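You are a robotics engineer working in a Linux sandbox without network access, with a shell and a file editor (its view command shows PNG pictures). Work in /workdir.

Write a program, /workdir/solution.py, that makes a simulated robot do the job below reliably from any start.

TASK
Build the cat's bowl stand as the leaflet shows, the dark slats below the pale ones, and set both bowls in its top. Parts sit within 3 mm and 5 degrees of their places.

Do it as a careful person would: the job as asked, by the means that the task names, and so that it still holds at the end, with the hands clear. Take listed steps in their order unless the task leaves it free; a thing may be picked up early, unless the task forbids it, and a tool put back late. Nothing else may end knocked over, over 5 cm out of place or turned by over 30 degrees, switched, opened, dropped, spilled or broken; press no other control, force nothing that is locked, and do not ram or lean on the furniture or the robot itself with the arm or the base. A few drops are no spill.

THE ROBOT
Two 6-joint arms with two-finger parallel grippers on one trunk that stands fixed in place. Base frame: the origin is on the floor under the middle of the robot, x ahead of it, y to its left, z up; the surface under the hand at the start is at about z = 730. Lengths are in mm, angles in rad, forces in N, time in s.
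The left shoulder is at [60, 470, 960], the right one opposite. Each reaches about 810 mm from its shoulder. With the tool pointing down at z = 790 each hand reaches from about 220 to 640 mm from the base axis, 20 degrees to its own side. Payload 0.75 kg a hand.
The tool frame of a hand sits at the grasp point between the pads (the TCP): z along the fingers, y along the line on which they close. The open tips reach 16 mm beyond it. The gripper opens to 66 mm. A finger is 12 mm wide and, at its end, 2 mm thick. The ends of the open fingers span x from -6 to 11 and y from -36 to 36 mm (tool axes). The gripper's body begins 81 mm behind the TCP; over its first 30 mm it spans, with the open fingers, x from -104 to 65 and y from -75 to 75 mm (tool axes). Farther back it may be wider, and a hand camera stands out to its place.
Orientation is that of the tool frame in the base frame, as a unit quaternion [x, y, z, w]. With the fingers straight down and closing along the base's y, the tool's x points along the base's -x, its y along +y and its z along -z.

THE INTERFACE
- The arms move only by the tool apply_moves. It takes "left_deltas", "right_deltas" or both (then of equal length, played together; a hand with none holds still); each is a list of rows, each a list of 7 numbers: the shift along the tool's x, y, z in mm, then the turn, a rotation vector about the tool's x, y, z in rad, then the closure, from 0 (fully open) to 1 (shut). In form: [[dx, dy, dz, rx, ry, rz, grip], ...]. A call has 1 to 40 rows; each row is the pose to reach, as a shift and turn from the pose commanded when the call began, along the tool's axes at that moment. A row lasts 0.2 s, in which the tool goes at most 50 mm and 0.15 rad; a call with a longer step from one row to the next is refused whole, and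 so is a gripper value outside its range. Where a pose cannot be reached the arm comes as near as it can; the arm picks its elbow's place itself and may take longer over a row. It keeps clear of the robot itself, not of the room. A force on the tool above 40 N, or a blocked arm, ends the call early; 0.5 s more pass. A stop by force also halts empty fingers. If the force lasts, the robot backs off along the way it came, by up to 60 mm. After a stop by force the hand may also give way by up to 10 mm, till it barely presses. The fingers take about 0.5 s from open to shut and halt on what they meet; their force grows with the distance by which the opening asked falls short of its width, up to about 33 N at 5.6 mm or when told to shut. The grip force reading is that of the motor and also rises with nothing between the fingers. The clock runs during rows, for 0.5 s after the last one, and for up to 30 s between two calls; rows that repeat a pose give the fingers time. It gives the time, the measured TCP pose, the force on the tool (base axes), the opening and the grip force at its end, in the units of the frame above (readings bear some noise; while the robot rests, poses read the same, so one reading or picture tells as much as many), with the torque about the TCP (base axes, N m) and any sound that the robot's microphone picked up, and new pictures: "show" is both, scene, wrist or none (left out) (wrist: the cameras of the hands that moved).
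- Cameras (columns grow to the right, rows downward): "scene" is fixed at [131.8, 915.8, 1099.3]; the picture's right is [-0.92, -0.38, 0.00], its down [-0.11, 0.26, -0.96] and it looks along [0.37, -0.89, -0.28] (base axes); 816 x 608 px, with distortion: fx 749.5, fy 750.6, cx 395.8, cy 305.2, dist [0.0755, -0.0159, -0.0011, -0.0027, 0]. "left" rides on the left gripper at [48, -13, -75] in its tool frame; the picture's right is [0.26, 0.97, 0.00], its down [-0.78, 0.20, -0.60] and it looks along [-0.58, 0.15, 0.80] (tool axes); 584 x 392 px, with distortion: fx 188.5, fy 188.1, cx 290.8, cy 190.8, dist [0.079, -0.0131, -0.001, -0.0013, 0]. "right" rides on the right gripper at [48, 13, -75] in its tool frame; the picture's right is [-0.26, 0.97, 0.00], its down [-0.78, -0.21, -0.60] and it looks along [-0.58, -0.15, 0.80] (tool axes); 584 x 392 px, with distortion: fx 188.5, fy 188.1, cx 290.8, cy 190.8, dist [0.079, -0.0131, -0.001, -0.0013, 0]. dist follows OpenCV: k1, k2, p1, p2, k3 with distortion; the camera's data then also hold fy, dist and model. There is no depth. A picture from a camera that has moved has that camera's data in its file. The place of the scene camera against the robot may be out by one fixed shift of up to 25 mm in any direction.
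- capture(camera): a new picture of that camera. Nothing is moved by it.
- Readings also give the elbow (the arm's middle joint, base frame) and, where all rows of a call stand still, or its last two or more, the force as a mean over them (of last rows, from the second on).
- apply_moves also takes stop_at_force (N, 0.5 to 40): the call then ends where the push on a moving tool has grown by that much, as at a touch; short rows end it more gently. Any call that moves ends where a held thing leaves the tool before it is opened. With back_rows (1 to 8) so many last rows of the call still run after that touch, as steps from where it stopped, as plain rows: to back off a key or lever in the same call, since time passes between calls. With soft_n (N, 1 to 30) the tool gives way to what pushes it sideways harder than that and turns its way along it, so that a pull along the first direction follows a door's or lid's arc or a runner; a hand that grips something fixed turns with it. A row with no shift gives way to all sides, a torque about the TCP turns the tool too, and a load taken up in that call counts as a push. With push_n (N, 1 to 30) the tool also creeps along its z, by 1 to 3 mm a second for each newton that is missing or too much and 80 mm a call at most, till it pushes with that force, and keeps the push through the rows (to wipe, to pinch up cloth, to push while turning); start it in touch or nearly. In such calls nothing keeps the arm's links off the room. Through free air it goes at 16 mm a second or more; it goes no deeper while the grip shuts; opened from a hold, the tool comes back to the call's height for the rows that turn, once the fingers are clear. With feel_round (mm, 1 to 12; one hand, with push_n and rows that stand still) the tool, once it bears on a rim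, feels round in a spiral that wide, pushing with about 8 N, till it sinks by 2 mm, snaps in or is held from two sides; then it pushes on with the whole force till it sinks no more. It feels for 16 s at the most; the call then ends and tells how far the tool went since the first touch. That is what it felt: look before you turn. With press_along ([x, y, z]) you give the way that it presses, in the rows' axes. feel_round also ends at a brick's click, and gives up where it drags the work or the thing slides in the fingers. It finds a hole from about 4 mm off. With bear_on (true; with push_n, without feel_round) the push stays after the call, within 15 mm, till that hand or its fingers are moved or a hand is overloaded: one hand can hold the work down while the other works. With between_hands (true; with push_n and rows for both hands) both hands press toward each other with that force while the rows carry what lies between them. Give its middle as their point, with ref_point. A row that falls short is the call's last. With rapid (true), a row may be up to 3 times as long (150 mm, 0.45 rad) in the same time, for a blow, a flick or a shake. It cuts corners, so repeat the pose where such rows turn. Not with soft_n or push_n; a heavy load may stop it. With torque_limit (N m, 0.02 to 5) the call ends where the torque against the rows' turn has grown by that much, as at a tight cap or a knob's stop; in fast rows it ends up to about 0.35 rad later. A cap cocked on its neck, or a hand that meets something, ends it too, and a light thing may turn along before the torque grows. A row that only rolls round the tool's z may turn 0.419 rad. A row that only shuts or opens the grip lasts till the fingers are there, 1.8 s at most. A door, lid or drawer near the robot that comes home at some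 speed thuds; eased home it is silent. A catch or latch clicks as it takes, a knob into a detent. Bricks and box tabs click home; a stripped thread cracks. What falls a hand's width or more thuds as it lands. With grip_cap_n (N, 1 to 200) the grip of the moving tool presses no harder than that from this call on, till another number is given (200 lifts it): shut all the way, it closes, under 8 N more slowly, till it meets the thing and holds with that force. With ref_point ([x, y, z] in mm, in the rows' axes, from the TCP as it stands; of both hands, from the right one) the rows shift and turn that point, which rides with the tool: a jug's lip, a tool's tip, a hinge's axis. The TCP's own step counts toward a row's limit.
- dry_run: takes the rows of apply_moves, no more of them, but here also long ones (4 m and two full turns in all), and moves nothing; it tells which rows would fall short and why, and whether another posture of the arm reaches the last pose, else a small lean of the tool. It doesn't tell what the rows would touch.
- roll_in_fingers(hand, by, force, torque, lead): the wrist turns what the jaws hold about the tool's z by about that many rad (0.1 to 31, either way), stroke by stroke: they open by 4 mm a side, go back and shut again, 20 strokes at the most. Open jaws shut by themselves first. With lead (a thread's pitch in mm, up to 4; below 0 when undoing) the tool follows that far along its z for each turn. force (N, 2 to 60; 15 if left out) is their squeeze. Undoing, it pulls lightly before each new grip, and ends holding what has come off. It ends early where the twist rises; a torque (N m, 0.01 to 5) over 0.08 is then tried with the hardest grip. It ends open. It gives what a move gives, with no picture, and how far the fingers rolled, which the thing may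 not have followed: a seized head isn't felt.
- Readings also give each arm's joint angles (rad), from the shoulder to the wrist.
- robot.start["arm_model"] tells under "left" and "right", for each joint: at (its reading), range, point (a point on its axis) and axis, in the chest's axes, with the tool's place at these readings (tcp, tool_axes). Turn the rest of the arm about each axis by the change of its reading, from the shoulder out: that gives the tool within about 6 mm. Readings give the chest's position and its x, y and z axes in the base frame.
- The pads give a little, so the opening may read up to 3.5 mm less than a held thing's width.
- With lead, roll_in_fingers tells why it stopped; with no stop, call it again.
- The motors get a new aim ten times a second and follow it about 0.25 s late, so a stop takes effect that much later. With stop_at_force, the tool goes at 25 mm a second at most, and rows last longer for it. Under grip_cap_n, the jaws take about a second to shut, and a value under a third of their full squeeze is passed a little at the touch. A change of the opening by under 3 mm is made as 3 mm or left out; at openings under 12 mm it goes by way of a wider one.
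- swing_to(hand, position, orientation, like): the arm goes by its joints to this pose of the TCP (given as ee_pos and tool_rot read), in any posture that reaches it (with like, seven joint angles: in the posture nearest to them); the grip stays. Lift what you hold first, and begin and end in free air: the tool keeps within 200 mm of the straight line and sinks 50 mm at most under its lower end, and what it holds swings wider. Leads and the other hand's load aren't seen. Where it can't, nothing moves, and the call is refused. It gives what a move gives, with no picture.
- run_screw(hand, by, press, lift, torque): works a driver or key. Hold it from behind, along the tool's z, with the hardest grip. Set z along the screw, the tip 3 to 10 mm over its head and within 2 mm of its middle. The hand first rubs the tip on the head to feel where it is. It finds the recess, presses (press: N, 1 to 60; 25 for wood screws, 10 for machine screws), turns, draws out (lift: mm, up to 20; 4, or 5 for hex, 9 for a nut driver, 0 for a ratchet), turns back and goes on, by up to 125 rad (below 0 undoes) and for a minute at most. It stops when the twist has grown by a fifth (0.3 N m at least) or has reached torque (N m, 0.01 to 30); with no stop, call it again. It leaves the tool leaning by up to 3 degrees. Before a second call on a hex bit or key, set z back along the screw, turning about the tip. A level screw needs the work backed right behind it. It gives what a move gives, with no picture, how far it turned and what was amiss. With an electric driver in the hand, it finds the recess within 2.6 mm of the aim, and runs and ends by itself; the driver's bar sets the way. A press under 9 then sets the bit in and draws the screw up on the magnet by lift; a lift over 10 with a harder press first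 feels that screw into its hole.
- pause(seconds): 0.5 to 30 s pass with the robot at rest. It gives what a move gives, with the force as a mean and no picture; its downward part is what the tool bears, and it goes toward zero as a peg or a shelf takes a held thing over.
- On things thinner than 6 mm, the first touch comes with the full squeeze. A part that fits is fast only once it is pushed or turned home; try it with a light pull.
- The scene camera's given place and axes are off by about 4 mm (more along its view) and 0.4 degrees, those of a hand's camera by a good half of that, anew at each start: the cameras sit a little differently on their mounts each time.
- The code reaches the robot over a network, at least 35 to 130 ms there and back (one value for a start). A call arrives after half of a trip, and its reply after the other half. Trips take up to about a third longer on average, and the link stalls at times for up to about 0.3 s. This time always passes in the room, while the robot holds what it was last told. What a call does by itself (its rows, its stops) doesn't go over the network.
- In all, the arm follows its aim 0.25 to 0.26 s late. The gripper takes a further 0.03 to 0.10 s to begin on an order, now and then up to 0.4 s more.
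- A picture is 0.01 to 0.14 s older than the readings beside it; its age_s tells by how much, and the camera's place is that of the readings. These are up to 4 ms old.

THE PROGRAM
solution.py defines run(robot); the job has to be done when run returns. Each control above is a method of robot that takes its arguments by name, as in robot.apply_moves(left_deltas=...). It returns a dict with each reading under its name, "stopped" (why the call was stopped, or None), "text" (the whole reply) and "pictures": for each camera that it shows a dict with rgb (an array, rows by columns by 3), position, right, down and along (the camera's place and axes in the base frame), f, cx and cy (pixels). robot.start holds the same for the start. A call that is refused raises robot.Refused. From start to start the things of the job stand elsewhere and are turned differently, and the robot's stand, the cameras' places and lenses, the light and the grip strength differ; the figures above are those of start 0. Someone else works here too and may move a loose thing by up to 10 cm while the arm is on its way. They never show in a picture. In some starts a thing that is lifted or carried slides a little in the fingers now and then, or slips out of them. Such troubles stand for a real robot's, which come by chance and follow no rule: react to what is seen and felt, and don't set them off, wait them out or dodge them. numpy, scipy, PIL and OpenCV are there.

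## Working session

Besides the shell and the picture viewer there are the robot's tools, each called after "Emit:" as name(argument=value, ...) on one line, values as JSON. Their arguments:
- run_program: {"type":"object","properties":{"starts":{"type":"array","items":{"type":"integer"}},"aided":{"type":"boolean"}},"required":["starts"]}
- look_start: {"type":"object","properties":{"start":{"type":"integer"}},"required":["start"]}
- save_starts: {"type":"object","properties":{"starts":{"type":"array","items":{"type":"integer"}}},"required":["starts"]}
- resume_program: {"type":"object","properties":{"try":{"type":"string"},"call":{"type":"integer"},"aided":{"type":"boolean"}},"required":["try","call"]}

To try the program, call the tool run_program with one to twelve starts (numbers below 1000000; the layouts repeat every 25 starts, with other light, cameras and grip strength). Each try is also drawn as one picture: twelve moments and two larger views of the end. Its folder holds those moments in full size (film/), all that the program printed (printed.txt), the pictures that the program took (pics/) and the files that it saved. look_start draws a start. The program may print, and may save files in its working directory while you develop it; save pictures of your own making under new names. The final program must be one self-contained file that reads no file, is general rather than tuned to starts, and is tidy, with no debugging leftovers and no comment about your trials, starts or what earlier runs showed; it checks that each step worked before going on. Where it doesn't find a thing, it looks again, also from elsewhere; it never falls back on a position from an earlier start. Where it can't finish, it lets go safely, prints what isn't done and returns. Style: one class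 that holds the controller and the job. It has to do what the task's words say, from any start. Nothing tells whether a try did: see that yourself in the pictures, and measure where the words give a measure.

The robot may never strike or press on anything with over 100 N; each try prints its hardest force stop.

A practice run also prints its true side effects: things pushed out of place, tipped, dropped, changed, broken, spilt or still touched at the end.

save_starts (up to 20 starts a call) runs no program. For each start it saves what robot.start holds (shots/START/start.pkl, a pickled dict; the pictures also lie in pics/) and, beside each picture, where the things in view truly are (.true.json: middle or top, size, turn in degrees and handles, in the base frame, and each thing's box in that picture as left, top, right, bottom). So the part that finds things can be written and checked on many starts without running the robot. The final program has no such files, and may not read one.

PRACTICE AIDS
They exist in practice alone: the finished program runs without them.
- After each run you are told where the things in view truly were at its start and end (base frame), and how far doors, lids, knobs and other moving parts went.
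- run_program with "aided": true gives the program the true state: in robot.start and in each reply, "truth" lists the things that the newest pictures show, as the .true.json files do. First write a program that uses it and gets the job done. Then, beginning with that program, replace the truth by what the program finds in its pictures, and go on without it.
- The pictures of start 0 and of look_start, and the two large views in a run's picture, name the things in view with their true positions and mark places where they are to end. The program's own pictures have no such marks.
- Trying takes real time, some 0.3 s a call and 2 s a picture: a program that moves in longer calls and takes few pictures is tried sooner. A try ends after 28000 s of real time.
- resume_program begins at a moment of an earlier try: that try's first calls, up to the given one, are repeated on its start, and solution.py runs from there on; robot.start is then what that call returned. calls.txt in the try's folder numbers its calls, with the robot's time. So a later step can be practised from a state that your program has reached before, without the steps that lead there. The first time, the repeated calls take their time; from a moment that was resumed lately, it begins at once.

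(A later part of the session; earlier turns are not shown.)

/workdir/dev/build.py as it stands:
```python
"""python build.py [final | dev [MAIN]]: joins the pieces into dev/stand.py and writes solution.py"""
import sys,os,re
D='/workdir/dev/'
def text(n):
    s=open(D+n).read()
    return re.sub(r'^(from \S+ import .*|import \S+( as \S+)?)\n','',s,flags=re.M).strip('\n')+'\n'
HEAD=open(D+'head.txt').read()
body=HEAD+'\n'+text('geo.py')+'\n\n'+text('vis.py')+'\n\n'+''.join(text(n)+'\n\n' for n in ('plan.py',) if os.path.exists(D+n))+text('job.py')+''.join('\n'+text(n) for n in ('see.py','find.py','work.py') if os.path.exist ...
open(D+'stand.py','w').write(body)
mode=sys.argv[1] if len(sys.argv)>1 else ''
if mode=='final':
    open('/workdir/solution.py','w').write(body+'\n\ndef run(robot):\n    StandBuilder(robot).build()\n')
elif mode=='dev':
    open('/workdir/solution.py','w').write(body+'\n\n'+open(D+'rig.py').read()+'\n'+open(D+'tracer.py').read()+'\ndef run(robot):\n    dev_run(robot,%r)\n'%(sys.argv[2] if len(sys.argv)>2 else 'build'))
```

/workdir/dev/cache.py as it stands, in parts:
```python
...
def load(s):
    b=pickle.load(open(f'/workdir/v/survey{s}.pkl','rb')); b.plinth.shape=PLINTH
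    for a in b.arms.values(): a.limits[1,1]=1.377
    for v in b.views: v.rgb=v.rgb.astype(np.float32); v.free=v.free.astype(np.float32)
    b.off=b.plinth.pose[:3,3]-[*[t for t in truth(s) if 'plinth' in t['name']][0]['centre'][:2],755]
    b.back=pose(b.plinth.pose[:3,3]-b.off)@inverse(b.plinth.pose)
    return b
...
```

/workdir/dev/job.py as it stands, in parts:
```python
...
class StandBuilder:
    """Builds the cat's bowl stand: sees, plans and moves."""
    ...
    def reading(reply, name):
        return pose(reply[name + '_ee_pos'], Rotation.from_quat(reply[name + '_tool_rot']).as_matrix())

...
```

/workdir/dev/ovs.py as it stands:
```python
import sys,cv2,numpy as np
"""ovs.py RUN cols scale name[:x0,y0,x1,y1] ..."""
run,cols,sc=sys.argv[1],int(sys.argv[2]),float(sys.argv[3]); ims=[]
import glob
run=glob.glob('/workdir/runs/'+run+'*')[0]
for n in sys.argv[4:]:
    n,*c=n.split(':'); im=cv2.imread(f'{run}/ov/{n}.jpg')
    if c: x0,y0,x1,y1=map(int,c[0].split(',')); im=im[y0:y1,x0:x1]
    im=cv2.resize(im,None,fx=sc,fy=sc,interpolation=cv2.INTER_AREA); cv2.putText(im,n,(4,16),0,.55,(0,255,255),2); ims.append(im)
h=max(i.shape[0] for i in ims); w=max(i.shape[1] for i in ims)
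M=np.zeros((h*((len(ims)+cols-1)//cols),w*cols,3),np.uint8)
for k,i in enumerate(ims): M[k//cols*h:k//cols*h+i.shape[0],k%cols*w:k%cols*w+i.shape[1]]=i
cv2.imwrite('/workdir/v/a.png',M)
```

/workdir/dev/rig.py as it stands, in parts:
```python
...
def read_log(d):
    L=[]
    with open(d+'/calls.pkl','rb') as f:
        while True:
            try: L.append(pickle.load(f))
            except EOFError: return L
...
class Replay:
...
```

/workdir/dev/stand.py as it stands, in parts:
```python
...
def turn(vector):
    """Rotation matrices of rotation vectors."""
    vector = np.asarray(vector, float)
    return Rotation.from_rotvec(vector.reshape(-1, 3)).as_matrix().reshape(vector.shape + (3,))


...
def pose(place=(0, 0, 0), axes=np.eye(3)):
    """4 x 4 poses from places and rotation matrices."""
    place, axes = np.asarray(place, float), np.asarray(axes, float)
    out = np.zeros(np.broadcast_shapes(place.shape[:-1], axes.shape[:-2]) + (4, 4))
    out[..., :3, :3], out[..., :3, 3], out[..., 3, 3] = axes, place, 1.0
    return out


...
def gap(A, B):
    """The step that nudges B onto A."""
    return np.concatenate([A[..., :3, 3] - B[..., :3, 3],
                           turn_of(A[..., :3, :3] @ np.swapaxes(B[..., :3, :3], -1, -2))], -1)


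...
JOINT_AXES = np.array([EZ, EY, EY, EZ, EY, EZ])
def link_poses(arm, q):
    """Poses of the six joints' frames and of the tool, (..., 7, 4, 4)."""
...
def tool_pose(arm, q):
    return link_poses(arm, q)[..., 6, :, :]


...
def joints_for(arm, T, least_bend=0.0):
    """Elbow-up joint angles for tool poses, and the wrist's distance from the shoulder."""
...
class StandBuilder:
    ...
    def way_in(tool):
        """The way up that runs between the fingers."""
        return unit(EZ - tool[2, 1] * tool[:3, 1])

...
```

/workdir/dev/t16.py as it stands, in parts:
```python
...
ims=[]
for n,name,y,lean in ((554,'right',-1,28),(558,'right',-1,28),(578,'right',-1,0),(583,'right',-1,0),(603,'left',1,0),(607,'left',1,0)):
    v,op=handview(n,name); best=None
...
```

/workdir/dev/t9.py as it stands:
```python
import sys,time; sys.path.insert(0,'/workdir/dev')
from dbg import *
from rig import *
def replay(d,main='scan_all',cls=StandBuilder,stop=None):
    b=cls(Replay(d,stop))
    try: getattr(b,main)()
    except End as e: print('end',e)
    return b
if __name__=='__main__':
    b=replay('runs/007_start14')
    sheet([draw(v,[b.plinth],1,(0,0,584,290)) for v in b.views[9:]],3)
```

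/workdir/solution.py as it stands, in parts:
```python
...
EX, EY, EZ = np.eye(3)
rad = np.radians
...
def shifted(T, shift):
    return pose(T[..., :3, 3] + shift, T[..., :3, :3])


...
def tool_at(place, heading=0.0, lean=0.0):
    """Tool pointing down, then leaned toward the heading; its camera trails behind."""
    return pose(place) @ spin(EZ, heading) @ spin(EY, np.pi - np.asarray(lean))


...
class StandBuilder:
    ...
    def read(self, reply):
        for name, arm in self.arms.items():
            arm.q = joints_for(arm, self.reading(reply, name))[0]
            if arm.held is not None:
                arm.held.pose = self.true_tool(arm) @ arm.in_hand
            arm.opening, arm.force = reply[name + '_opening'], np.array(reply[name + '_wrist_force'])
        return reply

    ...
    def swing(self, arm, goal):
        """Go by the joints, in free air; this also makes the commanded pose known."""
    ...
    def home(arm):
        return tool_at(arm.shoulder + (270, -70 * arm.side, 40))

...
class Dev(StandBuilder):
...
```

View /workdir/v/a.png

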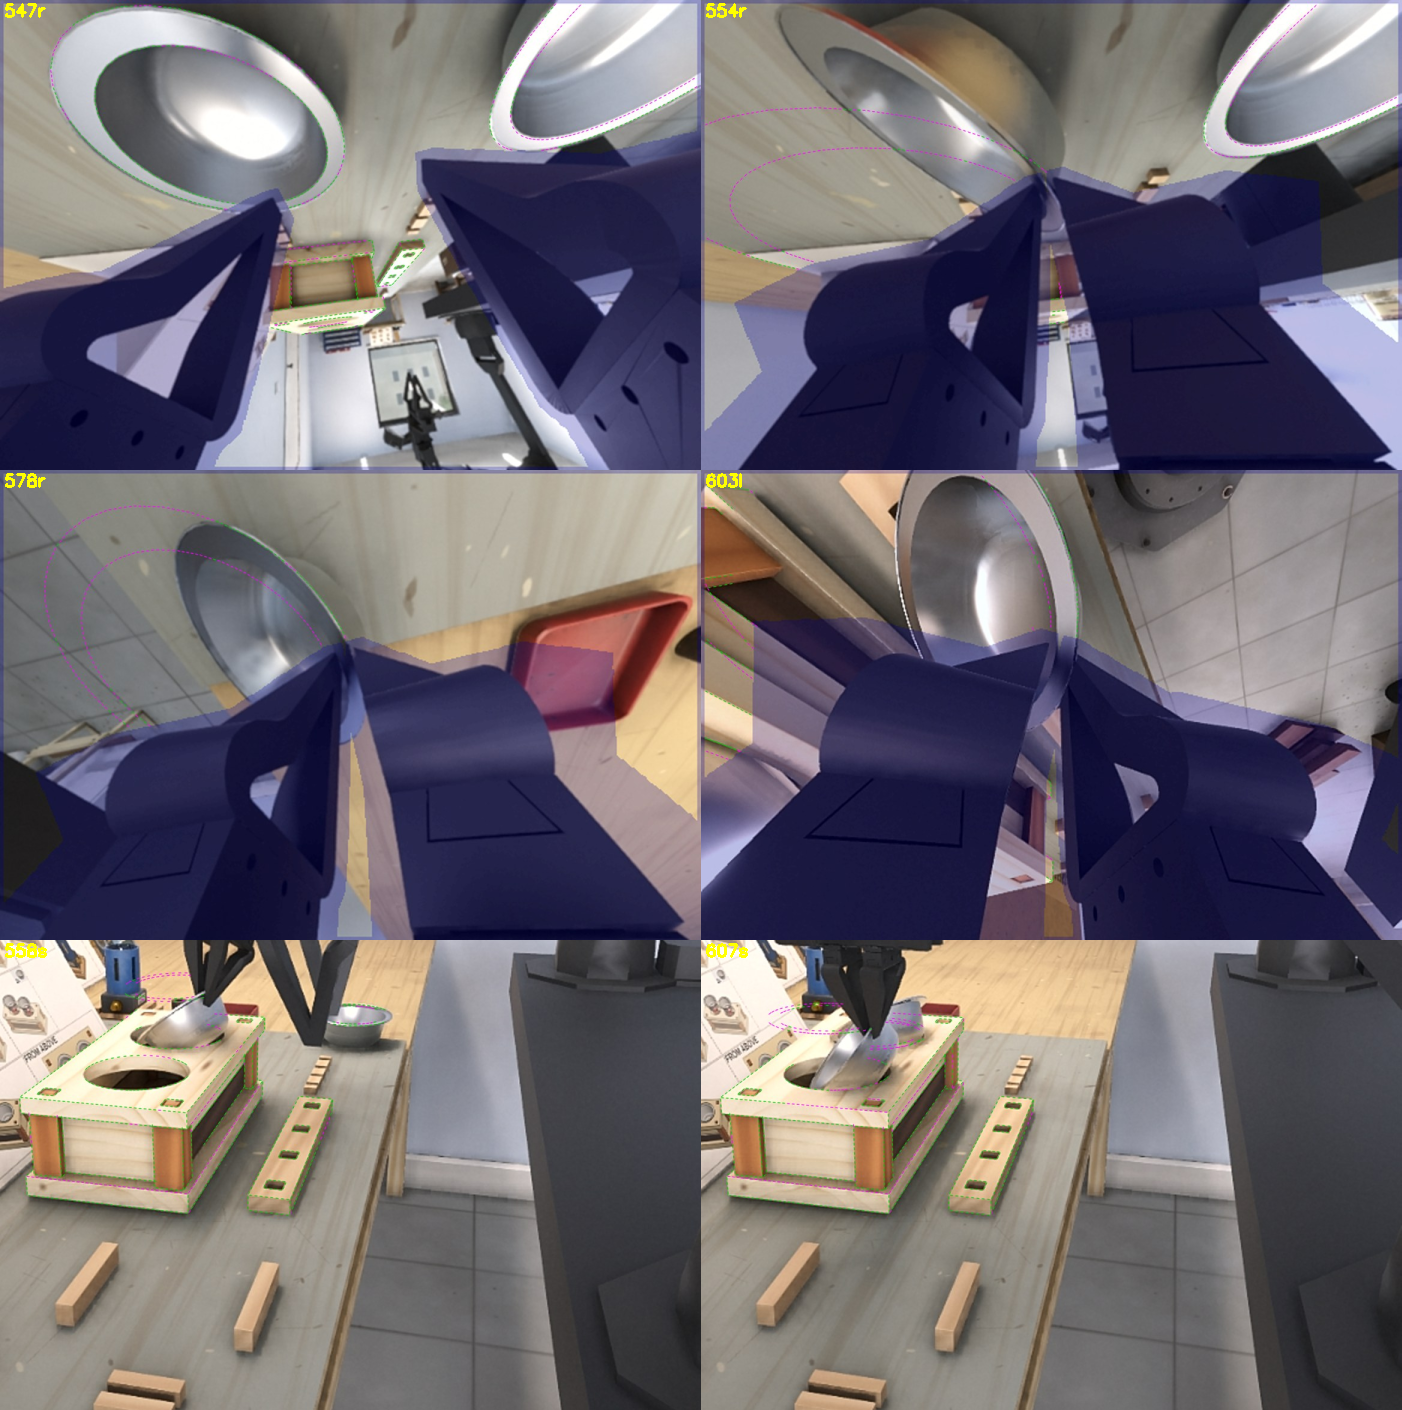

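```bash
cd /workdir/dev; sed -i "s/(558,'right'/(557,'right'/; s/(583,'right'/(582,'right'/; s/(607,'left'/(606,'left'/" t16.py; python t16.py; cat > t17.py <<'E'
from t9 import *
L=read_log('../runs/009_start7')
for k in list(range(551,566))+list(range(575,592))+list(range(600,616)):
    r=L[k][2]; n='right' if k<595 else 'left'
    if n+'_opening' in r: print(k,r[n+'_opening'],r[n+'_grip_force'],r.get('sound'),end=' | ')
print(L[565][2]['text'])
E
python t17.py
```

```text
554 7.2 0.79 centre [ 20.8  -41.31  29.47] axis [-0.38 -0.59 -0.71] tips r,z [ 43.21  -5.96  50.6    5.42  48.92 -10.2   56.42   1.18]
557 6.7 0.89 centre [ -5.73 -43.88  42.85] axis [-0.49 -0.68 -0.55] tips r,z [ 46.36 -17.3   59.09  -8.55  50.6  -21.83  63.09 -13.09]
578 6.5 0.67 centre [  4.74 -45.91  39.  ] axis [-0.01 -0.51 -0.86] tips r,z [48.43 -2.23 56.66 11.49 54.   -5.57 62.23  8.14]
582 8.2 0.82 centre [  4.94 -50.29  19.33] axis [-0.01 -0.27 -0.96] tips r,z [ 45.4   -9.24  49.71   6.17  53.29 -11.45  57.61   3.95]
603 7.2 0.86 centre [  4.67 -41.17  38.13] axis [ 0.03 -0.58 -0.81] tips r,z [43.45 -3.85 52.75  9.16 49.3  -8.04 58.61  4.98]
606 7.2 0.88 centre [ 18.91 -38.99  34.69] axis [-0.34 -0.63 -0.7 ] tips r,z [42.71 -3.9  51.38  7.34 48.27 -8.42 56.98  2.82]
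551 25.0 0.5 None | 552 14.6 19.9 None | 553 7.2 19.2 None | 555 6.7 20.0 None | 556 6.7 19.7 None | 559 6.7 20.2 None | 560 6.7 19.9 None | 561 6.7 19.9 None | 562 6.7 20.1 None | 563 6.7 20.5 None | 564 6.7 20.0 None | 565 25.0 0.3 None | 575 25.0 0.2 None | 576 12.7 19.8 None | 577 6.5 19.4 None | 579 6.0 20.2 None | 580 7.9 20.0 None | 581 8.2 20.3 None | 584 7.9 19.3 None | 585 8.4 19.9 None | 586 8.4 20.0 None | 587 8.4 19.8 None | 588 8.4 20.0 None | 589 11.5 20.2 None | 590 24.5 0.1 None | 591 24.5 0.1 None | 600 25.7 0.0 None | 601 14.4 20.3 None | 602 7.2 20.0 None | 604 7.2 19.6 None | 605 7.2 19.6 None | 608 7.2 20.4 None | 609 7.2 19.9 None | 610 7.4 20.0 None | 611 7.4 19.8 None | 612 7.7 20.1 None | 613 5.8 20.3 None | 614 24.5 0.1 None | 615 24.7 0.1 None | time: 768.0
left_ee_pos: [337.4, 418.2, 1001.9]
left_tool_rot: [0.005, 1.0, 0.015, -0.002]
left_wrist_force: [1.4, -0.3, -0.7]
left_mean force: [1.36, -0.57, -0.19]
left_moment: [-0.03, -0.02, -0.06]
left_opening: 65.5
left_grip_force: 0.0
left_joint angles: [0.206, -0.223, 0.0, 2.011, -0.03, 1.367, 0.201]
left_elbow: [51.9, 472.1, 1265.9]
right_ee_pos: [504.3, 36.6, 873.1]
right_tool_rot: [-0.511, 0.806, 0.163, 0.249]
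right_wrist_force: [2.3, 0.7, 1.7]
right_mean force: [-0.32, -1.75, 4.75]
right_moment: [-0.08, 0.08, 0.07]
right_opening: 25.0
right_grip_force: 0.3
right_joint angles: [0.792, 0.902, 0.0, 0.876, 0.276, 0.805, -0.471]
right_elbow: [251.0, -275.9, 1099.0]
right joints allow a turn about the tool's z of: [3.491, -2.443]
chest position: [0.1, 0.1, 960.0]
chest axes: [[1.0, 0.0, 0.0], [0.0, 1.0, 0.0], [0.0, 0.0, 1.0]]
```

View /workdir/v/a.png

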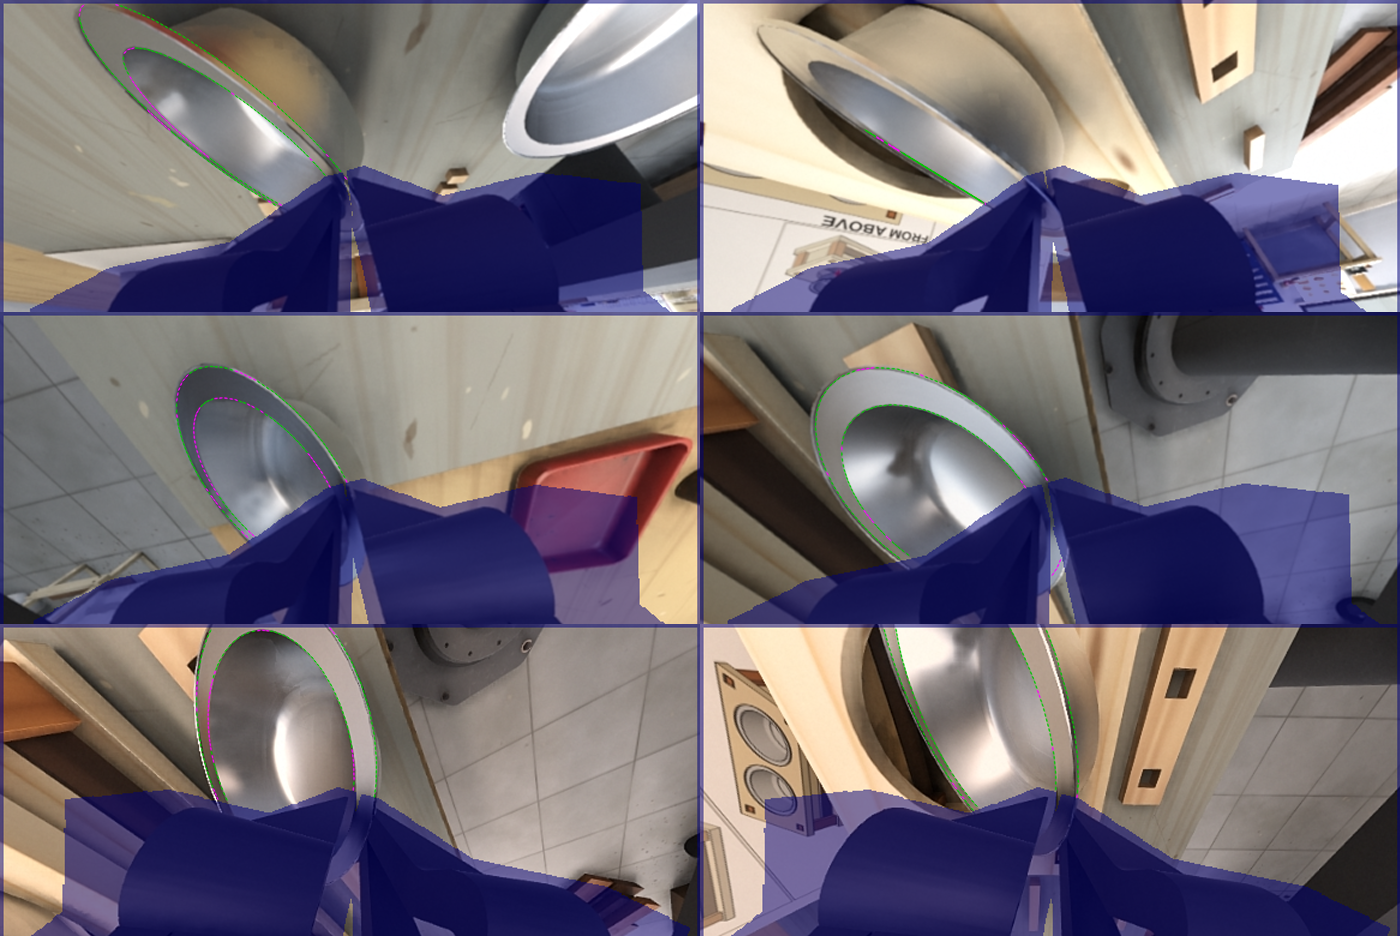

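```bash
cd /workdir/dev
cat > t18.py <<'E'
from t9 import *
def chain(d):
    L=read_log(d); b=StandBuilder(Replay(d)); out=[]; cmd={}; q={n:a.q for n,a in b.arms.items()}
    for k,(nm,kw,r) in enumerate(L[1:],1):
        if nm=='capture': L[k]=None; continue
        if nm=='swing_to':
            n=kw['hand']; cmd[n]=pose(kw['position'],Rotation.from_quat(kw['orientation']).as_matrix()); rows=None
        else:
            n='left' if 'left_deltas' in kw else 'right'; rows=np.array(kw[n+'_deltas']); P=cmd[n]@pose(rows[:,:3],turn(rows[:,3:6])); c0=cmd[n]; cmd[n]=P[-1]
        a=b.arms[n]; q1=joints_for(a,b.reading(r,n))[0]
        if rows is not None: out.append(Record(k=k,arm=a,q0=q[n],q1=q1,c0=joints_for(a,c0)[0],c=joints_for(a,P)[0],rows=rows,F=np.array(r[n+'_wrist_force']),t=r['time']))
        q[n]=q1
    return b,out
if __name__=='__main__':
    b,out=chain('../runs/009_start7')
    np.set_printoptions(precision=1,suppress=True,linewidth=220,formatter={'float':lambda x:'%5.1f'%x})
    for o in out:
        if 104<=o.k<=117 or 162<=o.k<=175 or 306<=o.k<=322 or 524<=o.k<=538:
            print(o.k,len(o.rows),'dc',np.clip((o.c[-1]-o.c0)*1e3,-99,99),'dq',np.clip((o.q1-o.q0)*1e3,-99,99),'lag',(o.q1-o.c[-1])*1e3)
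E
python t18.py
```

```text
104 15 dc [ 99.0  83.7  99.0 -99.0 -99.0  99.0] dq [ 99.0  75.1  99.0 -99.0 -99.0  99.0] lag [ -0.6   5.2   9.5   8.9   0.7  -3.1]
105 2 dc [ -6.5 -43.0   6.0  -4.9  -3.9   2.8] dq [ -4.7   0.3  -2.4  -3.6   1.7   0.9] lag [  1.2  48.5   1.1  10.2   6.3  -5.0]
108 1 dc [  4.5 -24.3  46.9 -12.6 -30.2  12.2] dq [  0.1 -33.6  51.6 -12.5 -38.6  15.0] lag [ -3.1  39.2   5.8  10.2  -2.1  -2.3]
109 1 dc [  0.6  41.1  -8.8  -0.9   7.4  -5.8] dq [  1.2   2.0  10.0  -9.4   1.3  10.2] lag [ -2.5   0.1  24.6   1.7  -8.2  13.7]
110 1 dc [  0.0   2.6  -7.0  17.3   2.7  -7.2] dq [ -0.5   4.9  -2.6  15.4   2.0 -14.5] lag [ -3.0   2.5  29.0  -0.2  -8.9   6.4]
111 1 dc [ -0.1 -24.1  -5.5 -13.9   1.5  10.2] dq [  0.1   1.3  -6.3  -4.3   1.7   7.9] lag [ -2.8  27.8  28.2   9.4  -8.7   4.1]
112 1 dc [  0.1 -15.1  -1.7  -1.9   0.5  -9.6] dq [  0.2  -4.7  -5.4  -1.9   2.5 -10.4] lag [ -2.8  38.3  24.5   9.4  -6.8   3.3]
113 3 dc [  0.0  61.6  25.6  -8.2 -27.2  30.7] dq [  0.0  24.0  16.9  -7.5 -26.7  22.6] lag [ -2.7   0.7  15.7  10.1  -6.3  -4.8]
116 1 dc [ -5.8 -43.8   8.2   9.5  -8.1   2.1] dq [ -1.6  -4.7   1.7   3.2  -3.9   6.9] lag [  1.5  39.9   9.3   3.8  -2.1  -0.1]
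117 5 dc [  1.3  72.9   5.0 -19.1 -26.1  28.9] dq [  3.1  22.1  -7.3 -36.0  -8.3  10.3] lag [  3.3 -10.9  -3.0 -13.0  15.7 -18.7]
162 7 dc [ 99.0  99.0 -99.0 -11.9  99.0  99.0] dq [ 99.0  99.0 -99.0 -10.5  99.0  99.0] lag [  0.9   4.9  18.0   0.9  -5.7  -0.6]
163 2 dc [ -4.3   1.1  -2.4   6.5   4.6 -10.1] dq [ -2.0   4.3  -8.9   3.5   9.9  -2.9] lag [  3.3   8.1  11.4  -2.1  -0.4   6.6]
166 1 dc [ -3.7 -31.2   9.5  -3.2   1.4  -5.3] dq [ -6.5  -1.9   0.4   1.9   1.2  -7.1] lag [  0.4  37.4   2.3   3.0  -0.6   4.8]
167 1 dc [  2.9  33.5  -3.1  -1.2   3.3   8.4] dq [  0.2   2.3   2.9  -2.5   1.6   0.9] lag [ -2.3   6.2   8.3   1.7  -2.3  -2.7]
168 1 dc [  1.0  -0.0  -8.9   1.6   0.0   0.4] dq [ -0.1   1.6  -1.2  -0.0  -0.4  -0.1] lag [ -3.4   7.8  16.0   0.1  -2.7  -3.2]
169 1 dc [  1.0 -32.0  -1.1   1.6   0.0   0.5] dq [  2.5  -3.7  -4.9  -1.5   2.8   1.6] lag [ -1.9  36.1  12.2  -3.0   0.0  -2.0]
170 1 dc [ -3.0  32.5  13.2   1.7  -2.7  -7.4] dq [  0.1  -3.7  14.7   5.6  -6.1  -0.3] lag [  1.2  -0.1  13.6   0.9  -3.4   5.0]
171 3 dc [ -0.4  22.8  10.5  -5.5 -34.4  -0.5] dq [ -0.3  28.6  -2.0  -3.6 -23.7  -8.1] lag [  1.3   5.7   1.2   2.9   7.4  -2.6]
174 1 dc [ -0.6 -35.3   7.4   3.8  -9.3   9.9] dq [ -0.9  -5.8  11.0   0.2 -13.5  10.2] lag [  0.9  35.2   4.8  -0.7   3.1  -2.3]
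175 5 dc [  0.0  62.3  18.9  -0.0 -48.8  -4.3] dq [ -6.1  20.1  14.6  -0.9 -46.7  -9.2] lag [ -5.2  -7.0   0.4  -1.6   5.3  -7.2]
306 11 dc [-99.0  99.0 -99.0  99.0 -99.0 -99.0] dq [-99.0  99.0 -99.0  99.0 -99.0 -99.0] lag [  1.7   2.6  15.9  -6.4   7.7   2.7]
307 2 dc [ -0.6   4.0 -23.6   2.4  13.3   5.4] dq [  0.1   4.4 -27.9  -0.1  23.4   4.2] lag [  0.6  10.9  11.3  -7.7   3.9  -3.8]
311 1 dc [  1.2  11.6 -20.4   3.9  15.1  10.2] dq [ -0.1   8.7 -14.3   2.0   8.8   9.8] lag [ -0.6   8.0  17.4  -9.7  -2.4  -4.2]
312 1 dc [  5.4   1.7  -1.9   1.9   0.7   0.7] dq [  3.3   4.9 -10.2   0.2   8.1   6.3] lag [ -2.7  11.2   9.1 -11.4   4.9   1.4]
313 1 dc [ -5.2 -36.8   8.1   1.8  -0.9  -3.8] dq [  0.1  -0.9   0.6   6.4  -1.1  -1.4] lag [  2.6  47.0   1.6  -6.8   4.7   3.7]
314 1 dc [ -1.5  -0.7   3.8 -11.2  -3.4  -2.2] dq [ -4.0  -3.4   1.7   0.0  -3.6  -5.7] lag [  0.1  44.4  -0.5   4.3   4.6   0.3]
315 1 dc [  5.1  36.4   2.8  -2.0  -1.3   2.6] dq [ -0.4   1.1  26.4  -7.4 -15.3  -3.8] lag [ -5.5   9.1  23.2  -1.0  -9.4  -6.1]
316 3 dc [  1.2  12.9  31.4  16.4 -45.7 -16.1] dq [  2.9  13.0  18.7  11.7 -34.2 -10.8] lag [ -3.7   9.2  10.5  -5.8   2.1  -0.7]
320 1 dc [ -6.1  -0.4   1.5  -6.3  -7.1  -2.1] dq [  0.1  -0.9   4.6  -3.5  -4.1  -1.4] lag [  2.5   8.7  13.6  -2.9   5.1   0.0]
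321 1 dc [ -1.2   0.4  -0.3   8.5   2.3  -0.3] dq [ -1.0   2.7  -2.3   1.6  -0.2   2.8] lag [  2.7  11.1  11.6  -9.8   2.6   3.1]
322 13 dc [ -0.4  80.0  81.2  22.4 -99.0 -51.8] dq [ -5.2  80.6  69.5  27.7 -99.0 -53.0] lag [ -2.1  11.7  -0.1  -4.5  11.0   1.8]
524 1 dc [ -4.9   1.3 -10.3   0.6  16.4   2.2] dq [ -0.0   1.9 -15.0   0.1  18.5   2.6] lag [  1.3  47.8   6.7  -9.6   6.9  -0.0]
525 1 dc [ -1.9  -2.3   9.2   0.9  -8.8  -3.9] dq [ -1.9  -4.1   6.8   1.2  -4.8  -1.9] lag [  1.2  45.9   4.4  -9.2  10.9   2.0]
526 1 dc [ -0.7  11.8   0.9   0.2  -3.3   2.9] dq [  0.0  -0.3   1.7   1.3  -7.4  -0.2] lag [  2.0  33.8   5.2  -8.1   6.8  -1.1]
527 1 dc [ -0.8  24.3   0.0  -9.4   5.2   0.5] dq [ -1.2   3.5   4.3  -3.0  -2.1   1.8] lag [  1.5  13.0   9.4  -1.7  -0.5   0.2]
528 1 dc [ -0.0 -36.4  -4.9   9.1   2.4  -3.0] dq [  0.0   0.8   2.2   3.2   0.3  -1.5] lag [  1.5  50.2  16.5  -7.7  -2.5   1.7]
529 2 dc [ -0.0  47.8  27.5   7.6 -39.6 -17.4] dq [ -1.6  10.1  14.9  10.2 -27.5 -22.5] lag [ -0.1  12.5   3.9  -5.1   9.6  -3.3]
533 1 dc [  5.0   1.3 -12.3 -10.1   6.2   6.8] dq [ -0.3   3.8  -4.2   0.5   4.3   2.7] lag [ -5.3  15.0  11.9   5.5   7.7  -7.4]
534 1 dc [  1.5 -36.7   8.8  -3.4  -4.4   3.8] dq [  2.9  -1.1  -5.4 -15.4   2.9  12.2] lag [ -3.9  50.6  -2.3  -6.6  15.1   1.0]
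535 1 dc [ -2.5  -0.8   4.1  10.3  -4.1  -3.9] dq [ -1.2  -0.3   1.0  12.4  -3.0  -6.3] lag [ -2.6  51.1  -5.5  -4.4  16.1  -1.4]
536 1 dc [  2.3  -0.6   3.5  -4.9  -2.2   0.4] dq [  0.9   0.2  -1.7  -5.5  -0.7   2.8] lag [ -4.0  52.0 -10.7  -4.9  17.6   1.0]
537 1 dc [  0.0  -0.8   4.6   3.8  -1.8  -0.6] dq [  0.7  -4.0  21.7  -2.5 -14.2   1.1] lag [ -3.4  48.8   6.4 -11.2   5.3   2.7]
538 4 dc [ -4.5  60.6  17.3  15.2 -38.1 -25.6] dq [ -0.4  21.4  14.5  22.1 -37.2 -26.4] lag [  0.7   9.5   3.7  -4.2   6.1   2.0]
```

```bash
cd /workdir; python dev/ovs.py 009 2 0.75 211l:200,0,1168,520 218l:200,0,1168,520 450r:100,0,1068,520 462r:100,0,1068,520 387l:200,0,1168,520 387r:100,0,1068,520 
```

```text
(no output)
```

View /workdir/v/a.png

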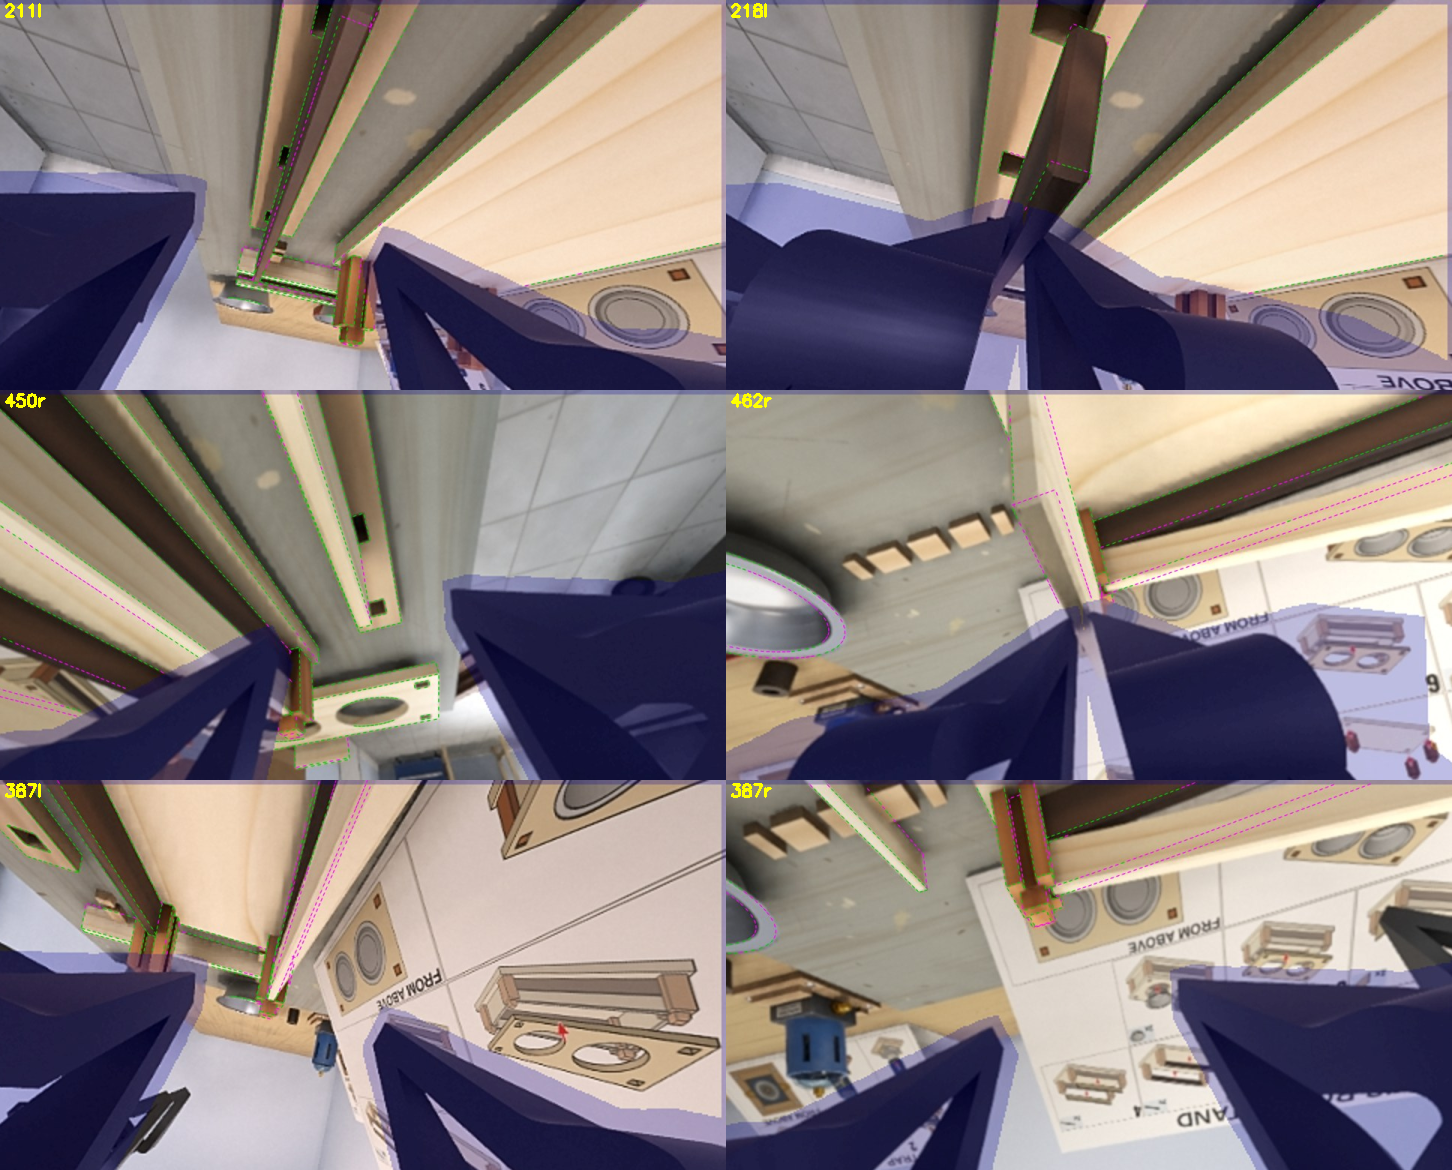

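```bash
cd /workdir/dev; cat > exp1.py <<'E'
def exp1(s):
    R=[]
    for arm,goal in ((s.arms['left'],tool_at((600,150,960),-np.pi/2,rad(45))),(s.arms['right'],tool_at((480,-120,960),0.3,0.1))):
        s.swing(arm,s.home(arm)); s.swing(arm,goal)
        def call(tag,shifts,**k):
            rows=[[*(arm.command[:3,:3].T@np.array(d,float)),0,0,0,0] for d in shifts]
            r=s.read(s.robot.apply_moves(**{arm.name+'_deltas':rows},**k)); arm.command=shifted(arm.command,np.array(shifts[-1],float))
            R.append((arm.name,tag,arm.q.copy(),arm.command.copy(),r['time'],r['stopped'],r['text'] if k else ''))
        for i in range(10): call('still',[(0,0,0)])
        for e in (0.01,0.1,0.5):
            for i in range(14): call('tiny%g'%e,[(0,0,e*(-1)**i)])
        for i in range(14): call('multi',[(0,0,0.5*(-1)**j) for j in range(7)]+[(0,0,0)])
        for i in range(14): call('rep',[(0,0,0.5*(-1)**i)]*4)
        for tag in ('line','creep'):
          for i in range(8):
            s.swing(arm,shifted(goal,25*EZ))
            call('pre',[(0,0,-12),(0,0,-24),(0,0,-30)])
            if tag=='line': call(tag,[(0,0,-2*j) for j in range(1,6)])
            else: call(tag,[(0,0,0)]*3,push_n=5,press_along=(arm.command[:3,:3].T@-EZ).tolist())
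        s.swing(arm,s.home(arm))
    pickle.dump(R,open('exp.pkl','wb'))
Dev.exp1=exp1
E
python build.py dev exp1; cat exp1.py >> ../solution.py
```

```text
(no output)
```

Emit:
run_program(starts=[7])

```text
start 7: the program ran to its end; ended at 317 s after 262 calls; force stops 0; side effects: none; picture: runs/010_start7/film.png
truly, at the start (base frame, mm): grooved leg middle [369.0, 122.0, 789.0], turned -60.0 degrees; grooved leg middle [355.0, 71.0, 789.0], turned -40.0 degrees; grooved leg middle [468.0, 94.0, 774.0], turned 180.0 degrees; grooved leg middle [355.0, -32.0, 789.0], turned -43.0 degrees; dark side slat middle [515.0, -138.0, 758.0], turned 0.0 degrees; dark side slat middle [515.0, -206.0, 758.0], turned 0.0 degrees; pale side slat middle [515.0, -172.0, 758.0], turned 0.0 degrees; pale side slat middle [515.0, -240.0, 758.0], turned 0.0 degrees; end panel middle [435.0, 480.0, 774.0], turned 0.0 degrees; end panel middle [575.0, 480.0, 774.0], turned 0.0 degrees; stand top middle [520.0, 360.0, 768.0], turned 0.0 degrees; cat bowl middle [404.0, -366.0, 763.0], turned 21.0 degrees; cat bowl middle [590.0, -323.0, 763.0], turned -90.0 degrees; stand plinth middle [560.0, 62.0, 753.0], turned -90.0 degrees
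truly, at the end (base frame, mm): grooved leg middle [369.0, 122.0, 789.0], turned -60.0 degrees; grooved leg middle [355.0, 71.0, 789.0], turned -40.0 degrees; grooved leg middle [468.0, 94.0, 774.0], turned 180.0 degrees; grooved leg middle [355.0, -32.0, 789.0], turned -43.0 degrees; dark side slat middle [515.0, -138.0, 758.0], turned 0.0 degrees; dark side slat middle [515.0, -206.0, 758.0], turned 0.0 degrees; pale side slat middle [515.0, -172.0, 758.0], turned 0.0 degrees; pale side slat middle [515.0, -240.0, 758.0], turned 0.0 degrees; end panel middle [435.0, 480.0, 774.0], turned 0.0 degrees; end panel middle [575.0, 480.0, 774.0], turned 0.0 degrees; stand top middle [520.0, 360.0, 768.0], turned 0.0 degrees; cat bowl middle [404.0, -366.0, 763.0], turned 21.0 degrees; cat bowl middle [590.0, -323.0, 763.0], turned -90.0 degrees; scrap tray middle [612.0, -450.0, 741.0], turned -90.0 degrees; clogged filter middle [695.0, -450.0, 747.0], turned -90.0 degrees
real 153 s
```

```bash
cd /workdir/dev; cat > t19.py <<'E'
from t9 import *
R=pickle.load(open('../runs/010_start7/exp.pkl','rb')); b=StandBuilder(Replay('../runs/010_start7'))
np.set_printoptions(precision=1,suppress=True,linewidth=220,formatter={'float':lambda x:'%5.1f'%x})
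for n,a in b.arms.items():
    X=[r for r in R if r[0]==n]; T=tool_pose(a,np.array([r[2] for r in X])); tags=[r[1] for r in X]
    S=np.r_[1,1,1,1e3,1e3,1e3]
    for t in dict.fromkeys(tags):
        I=[i for i in range(1,len(X)) if tags[i]==t]
        d=np.array([gap(T[i],T[i-1]) for i in I])*S; e=np.array([gap(T[i],X[i][3]) for i in I])*S
        print(n,'%-8s'%t,'step mean',d.mean(0),'sd',d.std(0),'| off sd',e.std(0),'dt %.1f'%np.mean([X[i][4]-X[i-1][4] for i in I]))
print([r[6] for r in R if r[6]][0][-500:])
E
python t19.py
```

```text
left still    step mean [  0.1  -0.0   0.0  -0.2  -0.5   0.0] sd [  0.0   0.0   0.1   0.4   1.2   0.7] | off sd [  0.2   0.1   0.0   0.8   1.4   0.5] dt 0.8
left tiny0.01 step mean [  0.0  -0.0  -0.0   0.0  -0.0  -0.0] sd [  0.0   0.0   0.0   0.0   0.0   0.0] | off sd [  0.1   0.1   0.2   0.0   0.0   0.0] dt 0.8
left tiny0.1  step mean [  0.0  -0.0  -0.0  -0.1  -0.1   0.0] sd [  0.1   0.0   0.2   0.4   0.8   0.6] | off sd [  0.1   0.1   0.2   0.6   1.1   0.5] dt 0.8
left tiny0.5  step mean [ -0.0  -0.0  -0.0   0.0   0.1  -0.3] sd [  0.1   0.1   0.1   0.0   0.9   1.6] | off sd [  0.1   0.1   0.3   0.0   1.3   1.3] dt 0.8
left multi    step mean [  0.0  -0.0  -0.0  -0.0   0.3   0.1] sd [  0.1   0.1   1.0   0.8   0.9   1.3] | off sd [  0.1   0.1   0.8   0.6   0.9   1.1] dt 2.2
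left rep      step mean [ -0.0   0.0  -0.1  -0.0   0.1   0.2] sd [  0.2   0.1   0.5   0.7   1.6   0.4] | off sd [  0.2   0.1   0.5   0.8   1.3   1.0] dt 1.4
left pre      step mean [  0.3  -0.1   7.6   0.7   1.2   1.4] sd [  0.7   0.2   4.2   2.0   3.9   1.4] | off sd [  0.4   0.1   1.6   1.2   2.6   1.3] dt 2.2
left line     step mean [ -0.5   0.1  -9.4  -0.6  -0.8  -1.4] sd [  0.4   0.3   1.8   1.4   3.3   1.3] | off sd [  0.4   0.2   1.6   1.3   3.1   0.9] dt 1.6
left creep    step mean [ -0.2   0.1  -7.6  -0.3  -1.5  -1.7] sd [  0.4   0.1   0.9   1.1   1.8   0.9] | off sd [  0.7   0.2   2.2   1.1   3.3   1.0] dt 1.2
right still    step mean [  0.1   0.0   0.0  -0.0   0.0  -0.0] sd [  0.0   0.1   0.0   0.0   0.0   0.0] | off sd [  0.2   0.0   0.1   0.0   0.0   0.0] dt 0.8
right tiny0.01 step mean [  0.0   0.0  -0.0   0.0  -0.0   0.0] sd [  0.0   0.1   0.0   0.0   0.0   0.0] | off sd [  0.1   0.1   0.1   0.0   0.0   0.0] dt 0.8
right tiny0.1  step mean [  0.0   0.0   0.0  -0.0   0.0  -0.0] sd [  0.0   0.0   0.1   0.0   0.0   0.0] | off sd [  0.1   0.1   0.1   0.0   0.0   0.0] dt 0.8
right tiny0.5  step mean [ -0.0  -0.0  -0.1  -0.2   0.1  -0.0] sd [  0.1   0.1   0.1   0.6   0.4   0.0] | off sd [  0.2   0.2   0.3   1.0   0.8   0.0] dt 0.8
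right multi    step mean [  0.0  -0.0  -0.1  -0.2   0.1   0.1] sd [  0.1   0.1   0.2   0.5   0.9   0.5] | off sd [  0.1   0.1   0.6   0.9   0.5   0.2] dt 2.2
right rep      step mean [  0.0   0.0  -0.0   0.1   0.0   0.0] sd [  0.1   0.1   0.1   0.9   0.1   0.2] | off sd [  0.1   0.1   0.3   1.0   0.1   0.2] dt 1.4
right pre      step mean [  0.0  -0.1   7.6  -0.7   1.1  -1.6] sd [  0.6   0.5   4.0   3.6   2.9   1.2] | off sd [  0.4   0.3   1.3   2.3   1.9   0.6] dt 2.2
right line     step mean [  0.1   0.1  -8.6   2.2  -1.7   1.9] sd [  0.4   0.2   0.9   2.1   1.6   0.7] | off sd [  0.3   0.2   0.8   1.2   1.4   0.6] dt 1.6
right creep    step mean [ -0.2  -0.1  -8.4  -1.1  -0.2   1.5] sd [  0.3   0.2   1.0   2.2   1.5   0.9] | off sd [  0.3   0.3   1.0   1.8   1.5   0.6] dt 1.2

right_ee_pos: [318.5, -150.9, 1041.3]
right_tool_rot: [-0.004, 1.0, -0.007, -0.002]
right_wrist_force: [0.2, -0.4, 0.0]
right_mean force: [0.21, -0.06, 0.04]
right_moment: [0.0, -0.01, 0.0]
right_opening: 66.0
right_grip_force: 0.1
right_joint angles: [0.892, 0.185, 0.0, 1.396, -0.003, 1.576, 0.883]
right_elbow: [131.1, -382.0, 1243.9]
left joints allow a turn about the tool's z of: [1.571, -4.363]
chest position: [0.1, 0.1, 960.0]
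chest axes: [[1.0, 0.0, 0.0], [0.0, 1.0, 0.0], [0.0, 0.0, 1.0]]
```

```bash
cd /workdir/dev
cat > t20.py <<'E'
from t18 import *
import glob
def feats(a,q):
    Ls=link_poses(a,q); ax=(Ls[:6,:3,:3]@JOINT_AXES[...,None])[...,0]; o=Ls[:6,:3,3]; T=Ls[6]
    tq=lambda p:np.cross(ax,p-o)@-EZ   # torque arm of a unit weight
    return np.array([tq(Ls[2,:3,3])*(np.arange(6)<2),tq(Ls[4,:3,3])*(np.arange(6)<3),tq(T[:3,3]),tq(T[:3,3]+100*T[:3,0])-tq(T[:3,3])]).T/100
np.set_printoptions(precision=2,suppress=True,linewidth=220)
for d in ['../runs/009_start7']+sorted(glob.glob('../runs/008*'))[:4]:
    b,out=chain(d)
    for name in ('left','right'):
      print(d,name)
      for j in range(6):
        X,Y=[],[]
        for o in out:
            if o.arm.name!=name or len(o.c)<3 or (o.k>500 and o.rows[-1,6]>.99): continue
            dd=np.diff(np.vstack([o.c0,o.c])[:,j]); k=np.flatnonzero(np.sign(dd)!=np.sign(dd[-1])); run=dd[(k[-1]+1 if len(k) else 0):].sum()
            if abs(run)<(0.06 if j==1 else 0.025) or (o.rows[-1,6]>.4 and run*(j==1)>0 and np.abs(o.F).max()>6) or np.abs(o.F[2])>9: continue
            f=feats(o.arm,o.q1)[j]; s=np.sign(run)
            g={0:[1],1:[1,f[1]],2:[1,f[1]],3:[f[2],f[3]],4:[f[2],f[3]],5:[f[3]]}[j]+([f[2]-f[1]] if j in(1,2) else [])
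            X.append(g+[-s]+([-s*abs(f[1] if j<3 else f[2])] if j in(1,2,3,4) else [])); Y.append((o.q1-o.c[-1])[j]*1e3)
        X,Y=np.array(X),np.array(Y)
        if len(Y)<8: continue
        w=np.ones(len(Y))
        for it in range(6):
            c=np.linalg.lstsq(X*w[:,None],Y*w,rcond=None)[0]; r=Y-X@c; w=1/np.sqrt(1+(r/3)**2)
        print('  j',j,'n',len(Y),c,'mad %.1f'%(1.48*np.median(np.abs(r))))
    if '009' not in d and d.endswith('12'): break
E
python t20.py
```

```text
../runs/009_start7 left
  j 0 n 32 [-1.17  2.1 ] mad 3.2
  j 1 n 68 [-5.46  5.09  2.46 -1.11  3.4 ] mad 3.2
  j 2 n 63 [-3.63  4.27  4.96 -0.47  2.36] mad 4.0
  j 3 n 51 [5.48 0.79 3.32 0.52] mad 2.8
  j 4 n 85 [ 3.94 -0.05  3.23  0.  ] mad 4.5
  j 5 n 75 [-3.23  3.62] mad 5.1
../runs/009_start7 right
  j 0 n 28 [-0.16  1.88] mad 1.8
  j 1 n 59 [-2.89  4.85  1.79  3.61  2.48] mad 2.5
  j 2 n 70 [6.83 0.45 1.5  8.92 0.08] mad 5.5
  j 3 n 54 [6.89 1.37 0.87 3.33] mad 4.9
  j 4 n 77 [-2.14  0.18  4.76 -0.81] mad 4.8
  j 5 n 61 [-18.44   3.35] mad 5.8
../runs/008_start10 left
  j 0 n 10 [0.63 1.15] mad 1.6
  j 1 n 9 [-2.54  4.54 -4.37 10.48  0.49] mad 1.4
  j 2 n 10 [ -0.98   2.33  20.55 106.41 -34.84] mad 1.7
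  j 3 n 8 [-11.51  -8.04   2.17  -3.63] mad 0.7
  j 4 n 10 [10.56  3.3  -0.46 21.31] mad 2.2
  j 5 n 10 [92.86  5.1 ] mad 2.5
../runs/008_start10 right
  j 0 n 10 [0.58 1.69] mad 1.5
  j 1 n 9 [-21.3    8.98  -7.79  23.36  -1.93] mad 1.5
  j 2 n 10 [ 317.3  -106.26  -16.87  212.73  -69.92] mad 1.9
  j 3 n 9 [-19.32  -7.47  -3.09  23.18] mad 0.7
  j 4 n 8 [22.44  3.15  4.19 -1.26] mad 3.7
  j 5 n 10 [-1.02  1.68] mad 3.6
../runs/008_start12 left
  j 0 n 10 [0.22 1.63] mad 1.9
  j 1 n 10 [ -8.84   6.36 -11.15   9.99   0.72] mad 2.9
  j 2 n 10 [102.67 -33.67  17.16 117.75 -38.59] mad 2.0
  j 3 n 8 [ -5.35  -5.45   5.5  -11.76] mad 0.3
  j 4 n 10 [-5.66 -4.14  1.87 -4.23] mad 2.5
  j 5 n 10 [-65.82   3.17] mad 1.9
../runs/008_start12 right
  j 0 n 10 [0.62 2.35] mad 1.6
  j 1 n 10 [ 11.79   1.73  -0.72 -12.79   5.64] mad 2.0
  j 2 n 10 [ -4.74   5.14  -5.28 -71.24  28.5 ] mad 4.0
  j 3 n 9 [-12.68  -1.2    1.53  18.07] mad 1.8
  j 5 n 10 [26.46  5.9 ] mad 2.7
```

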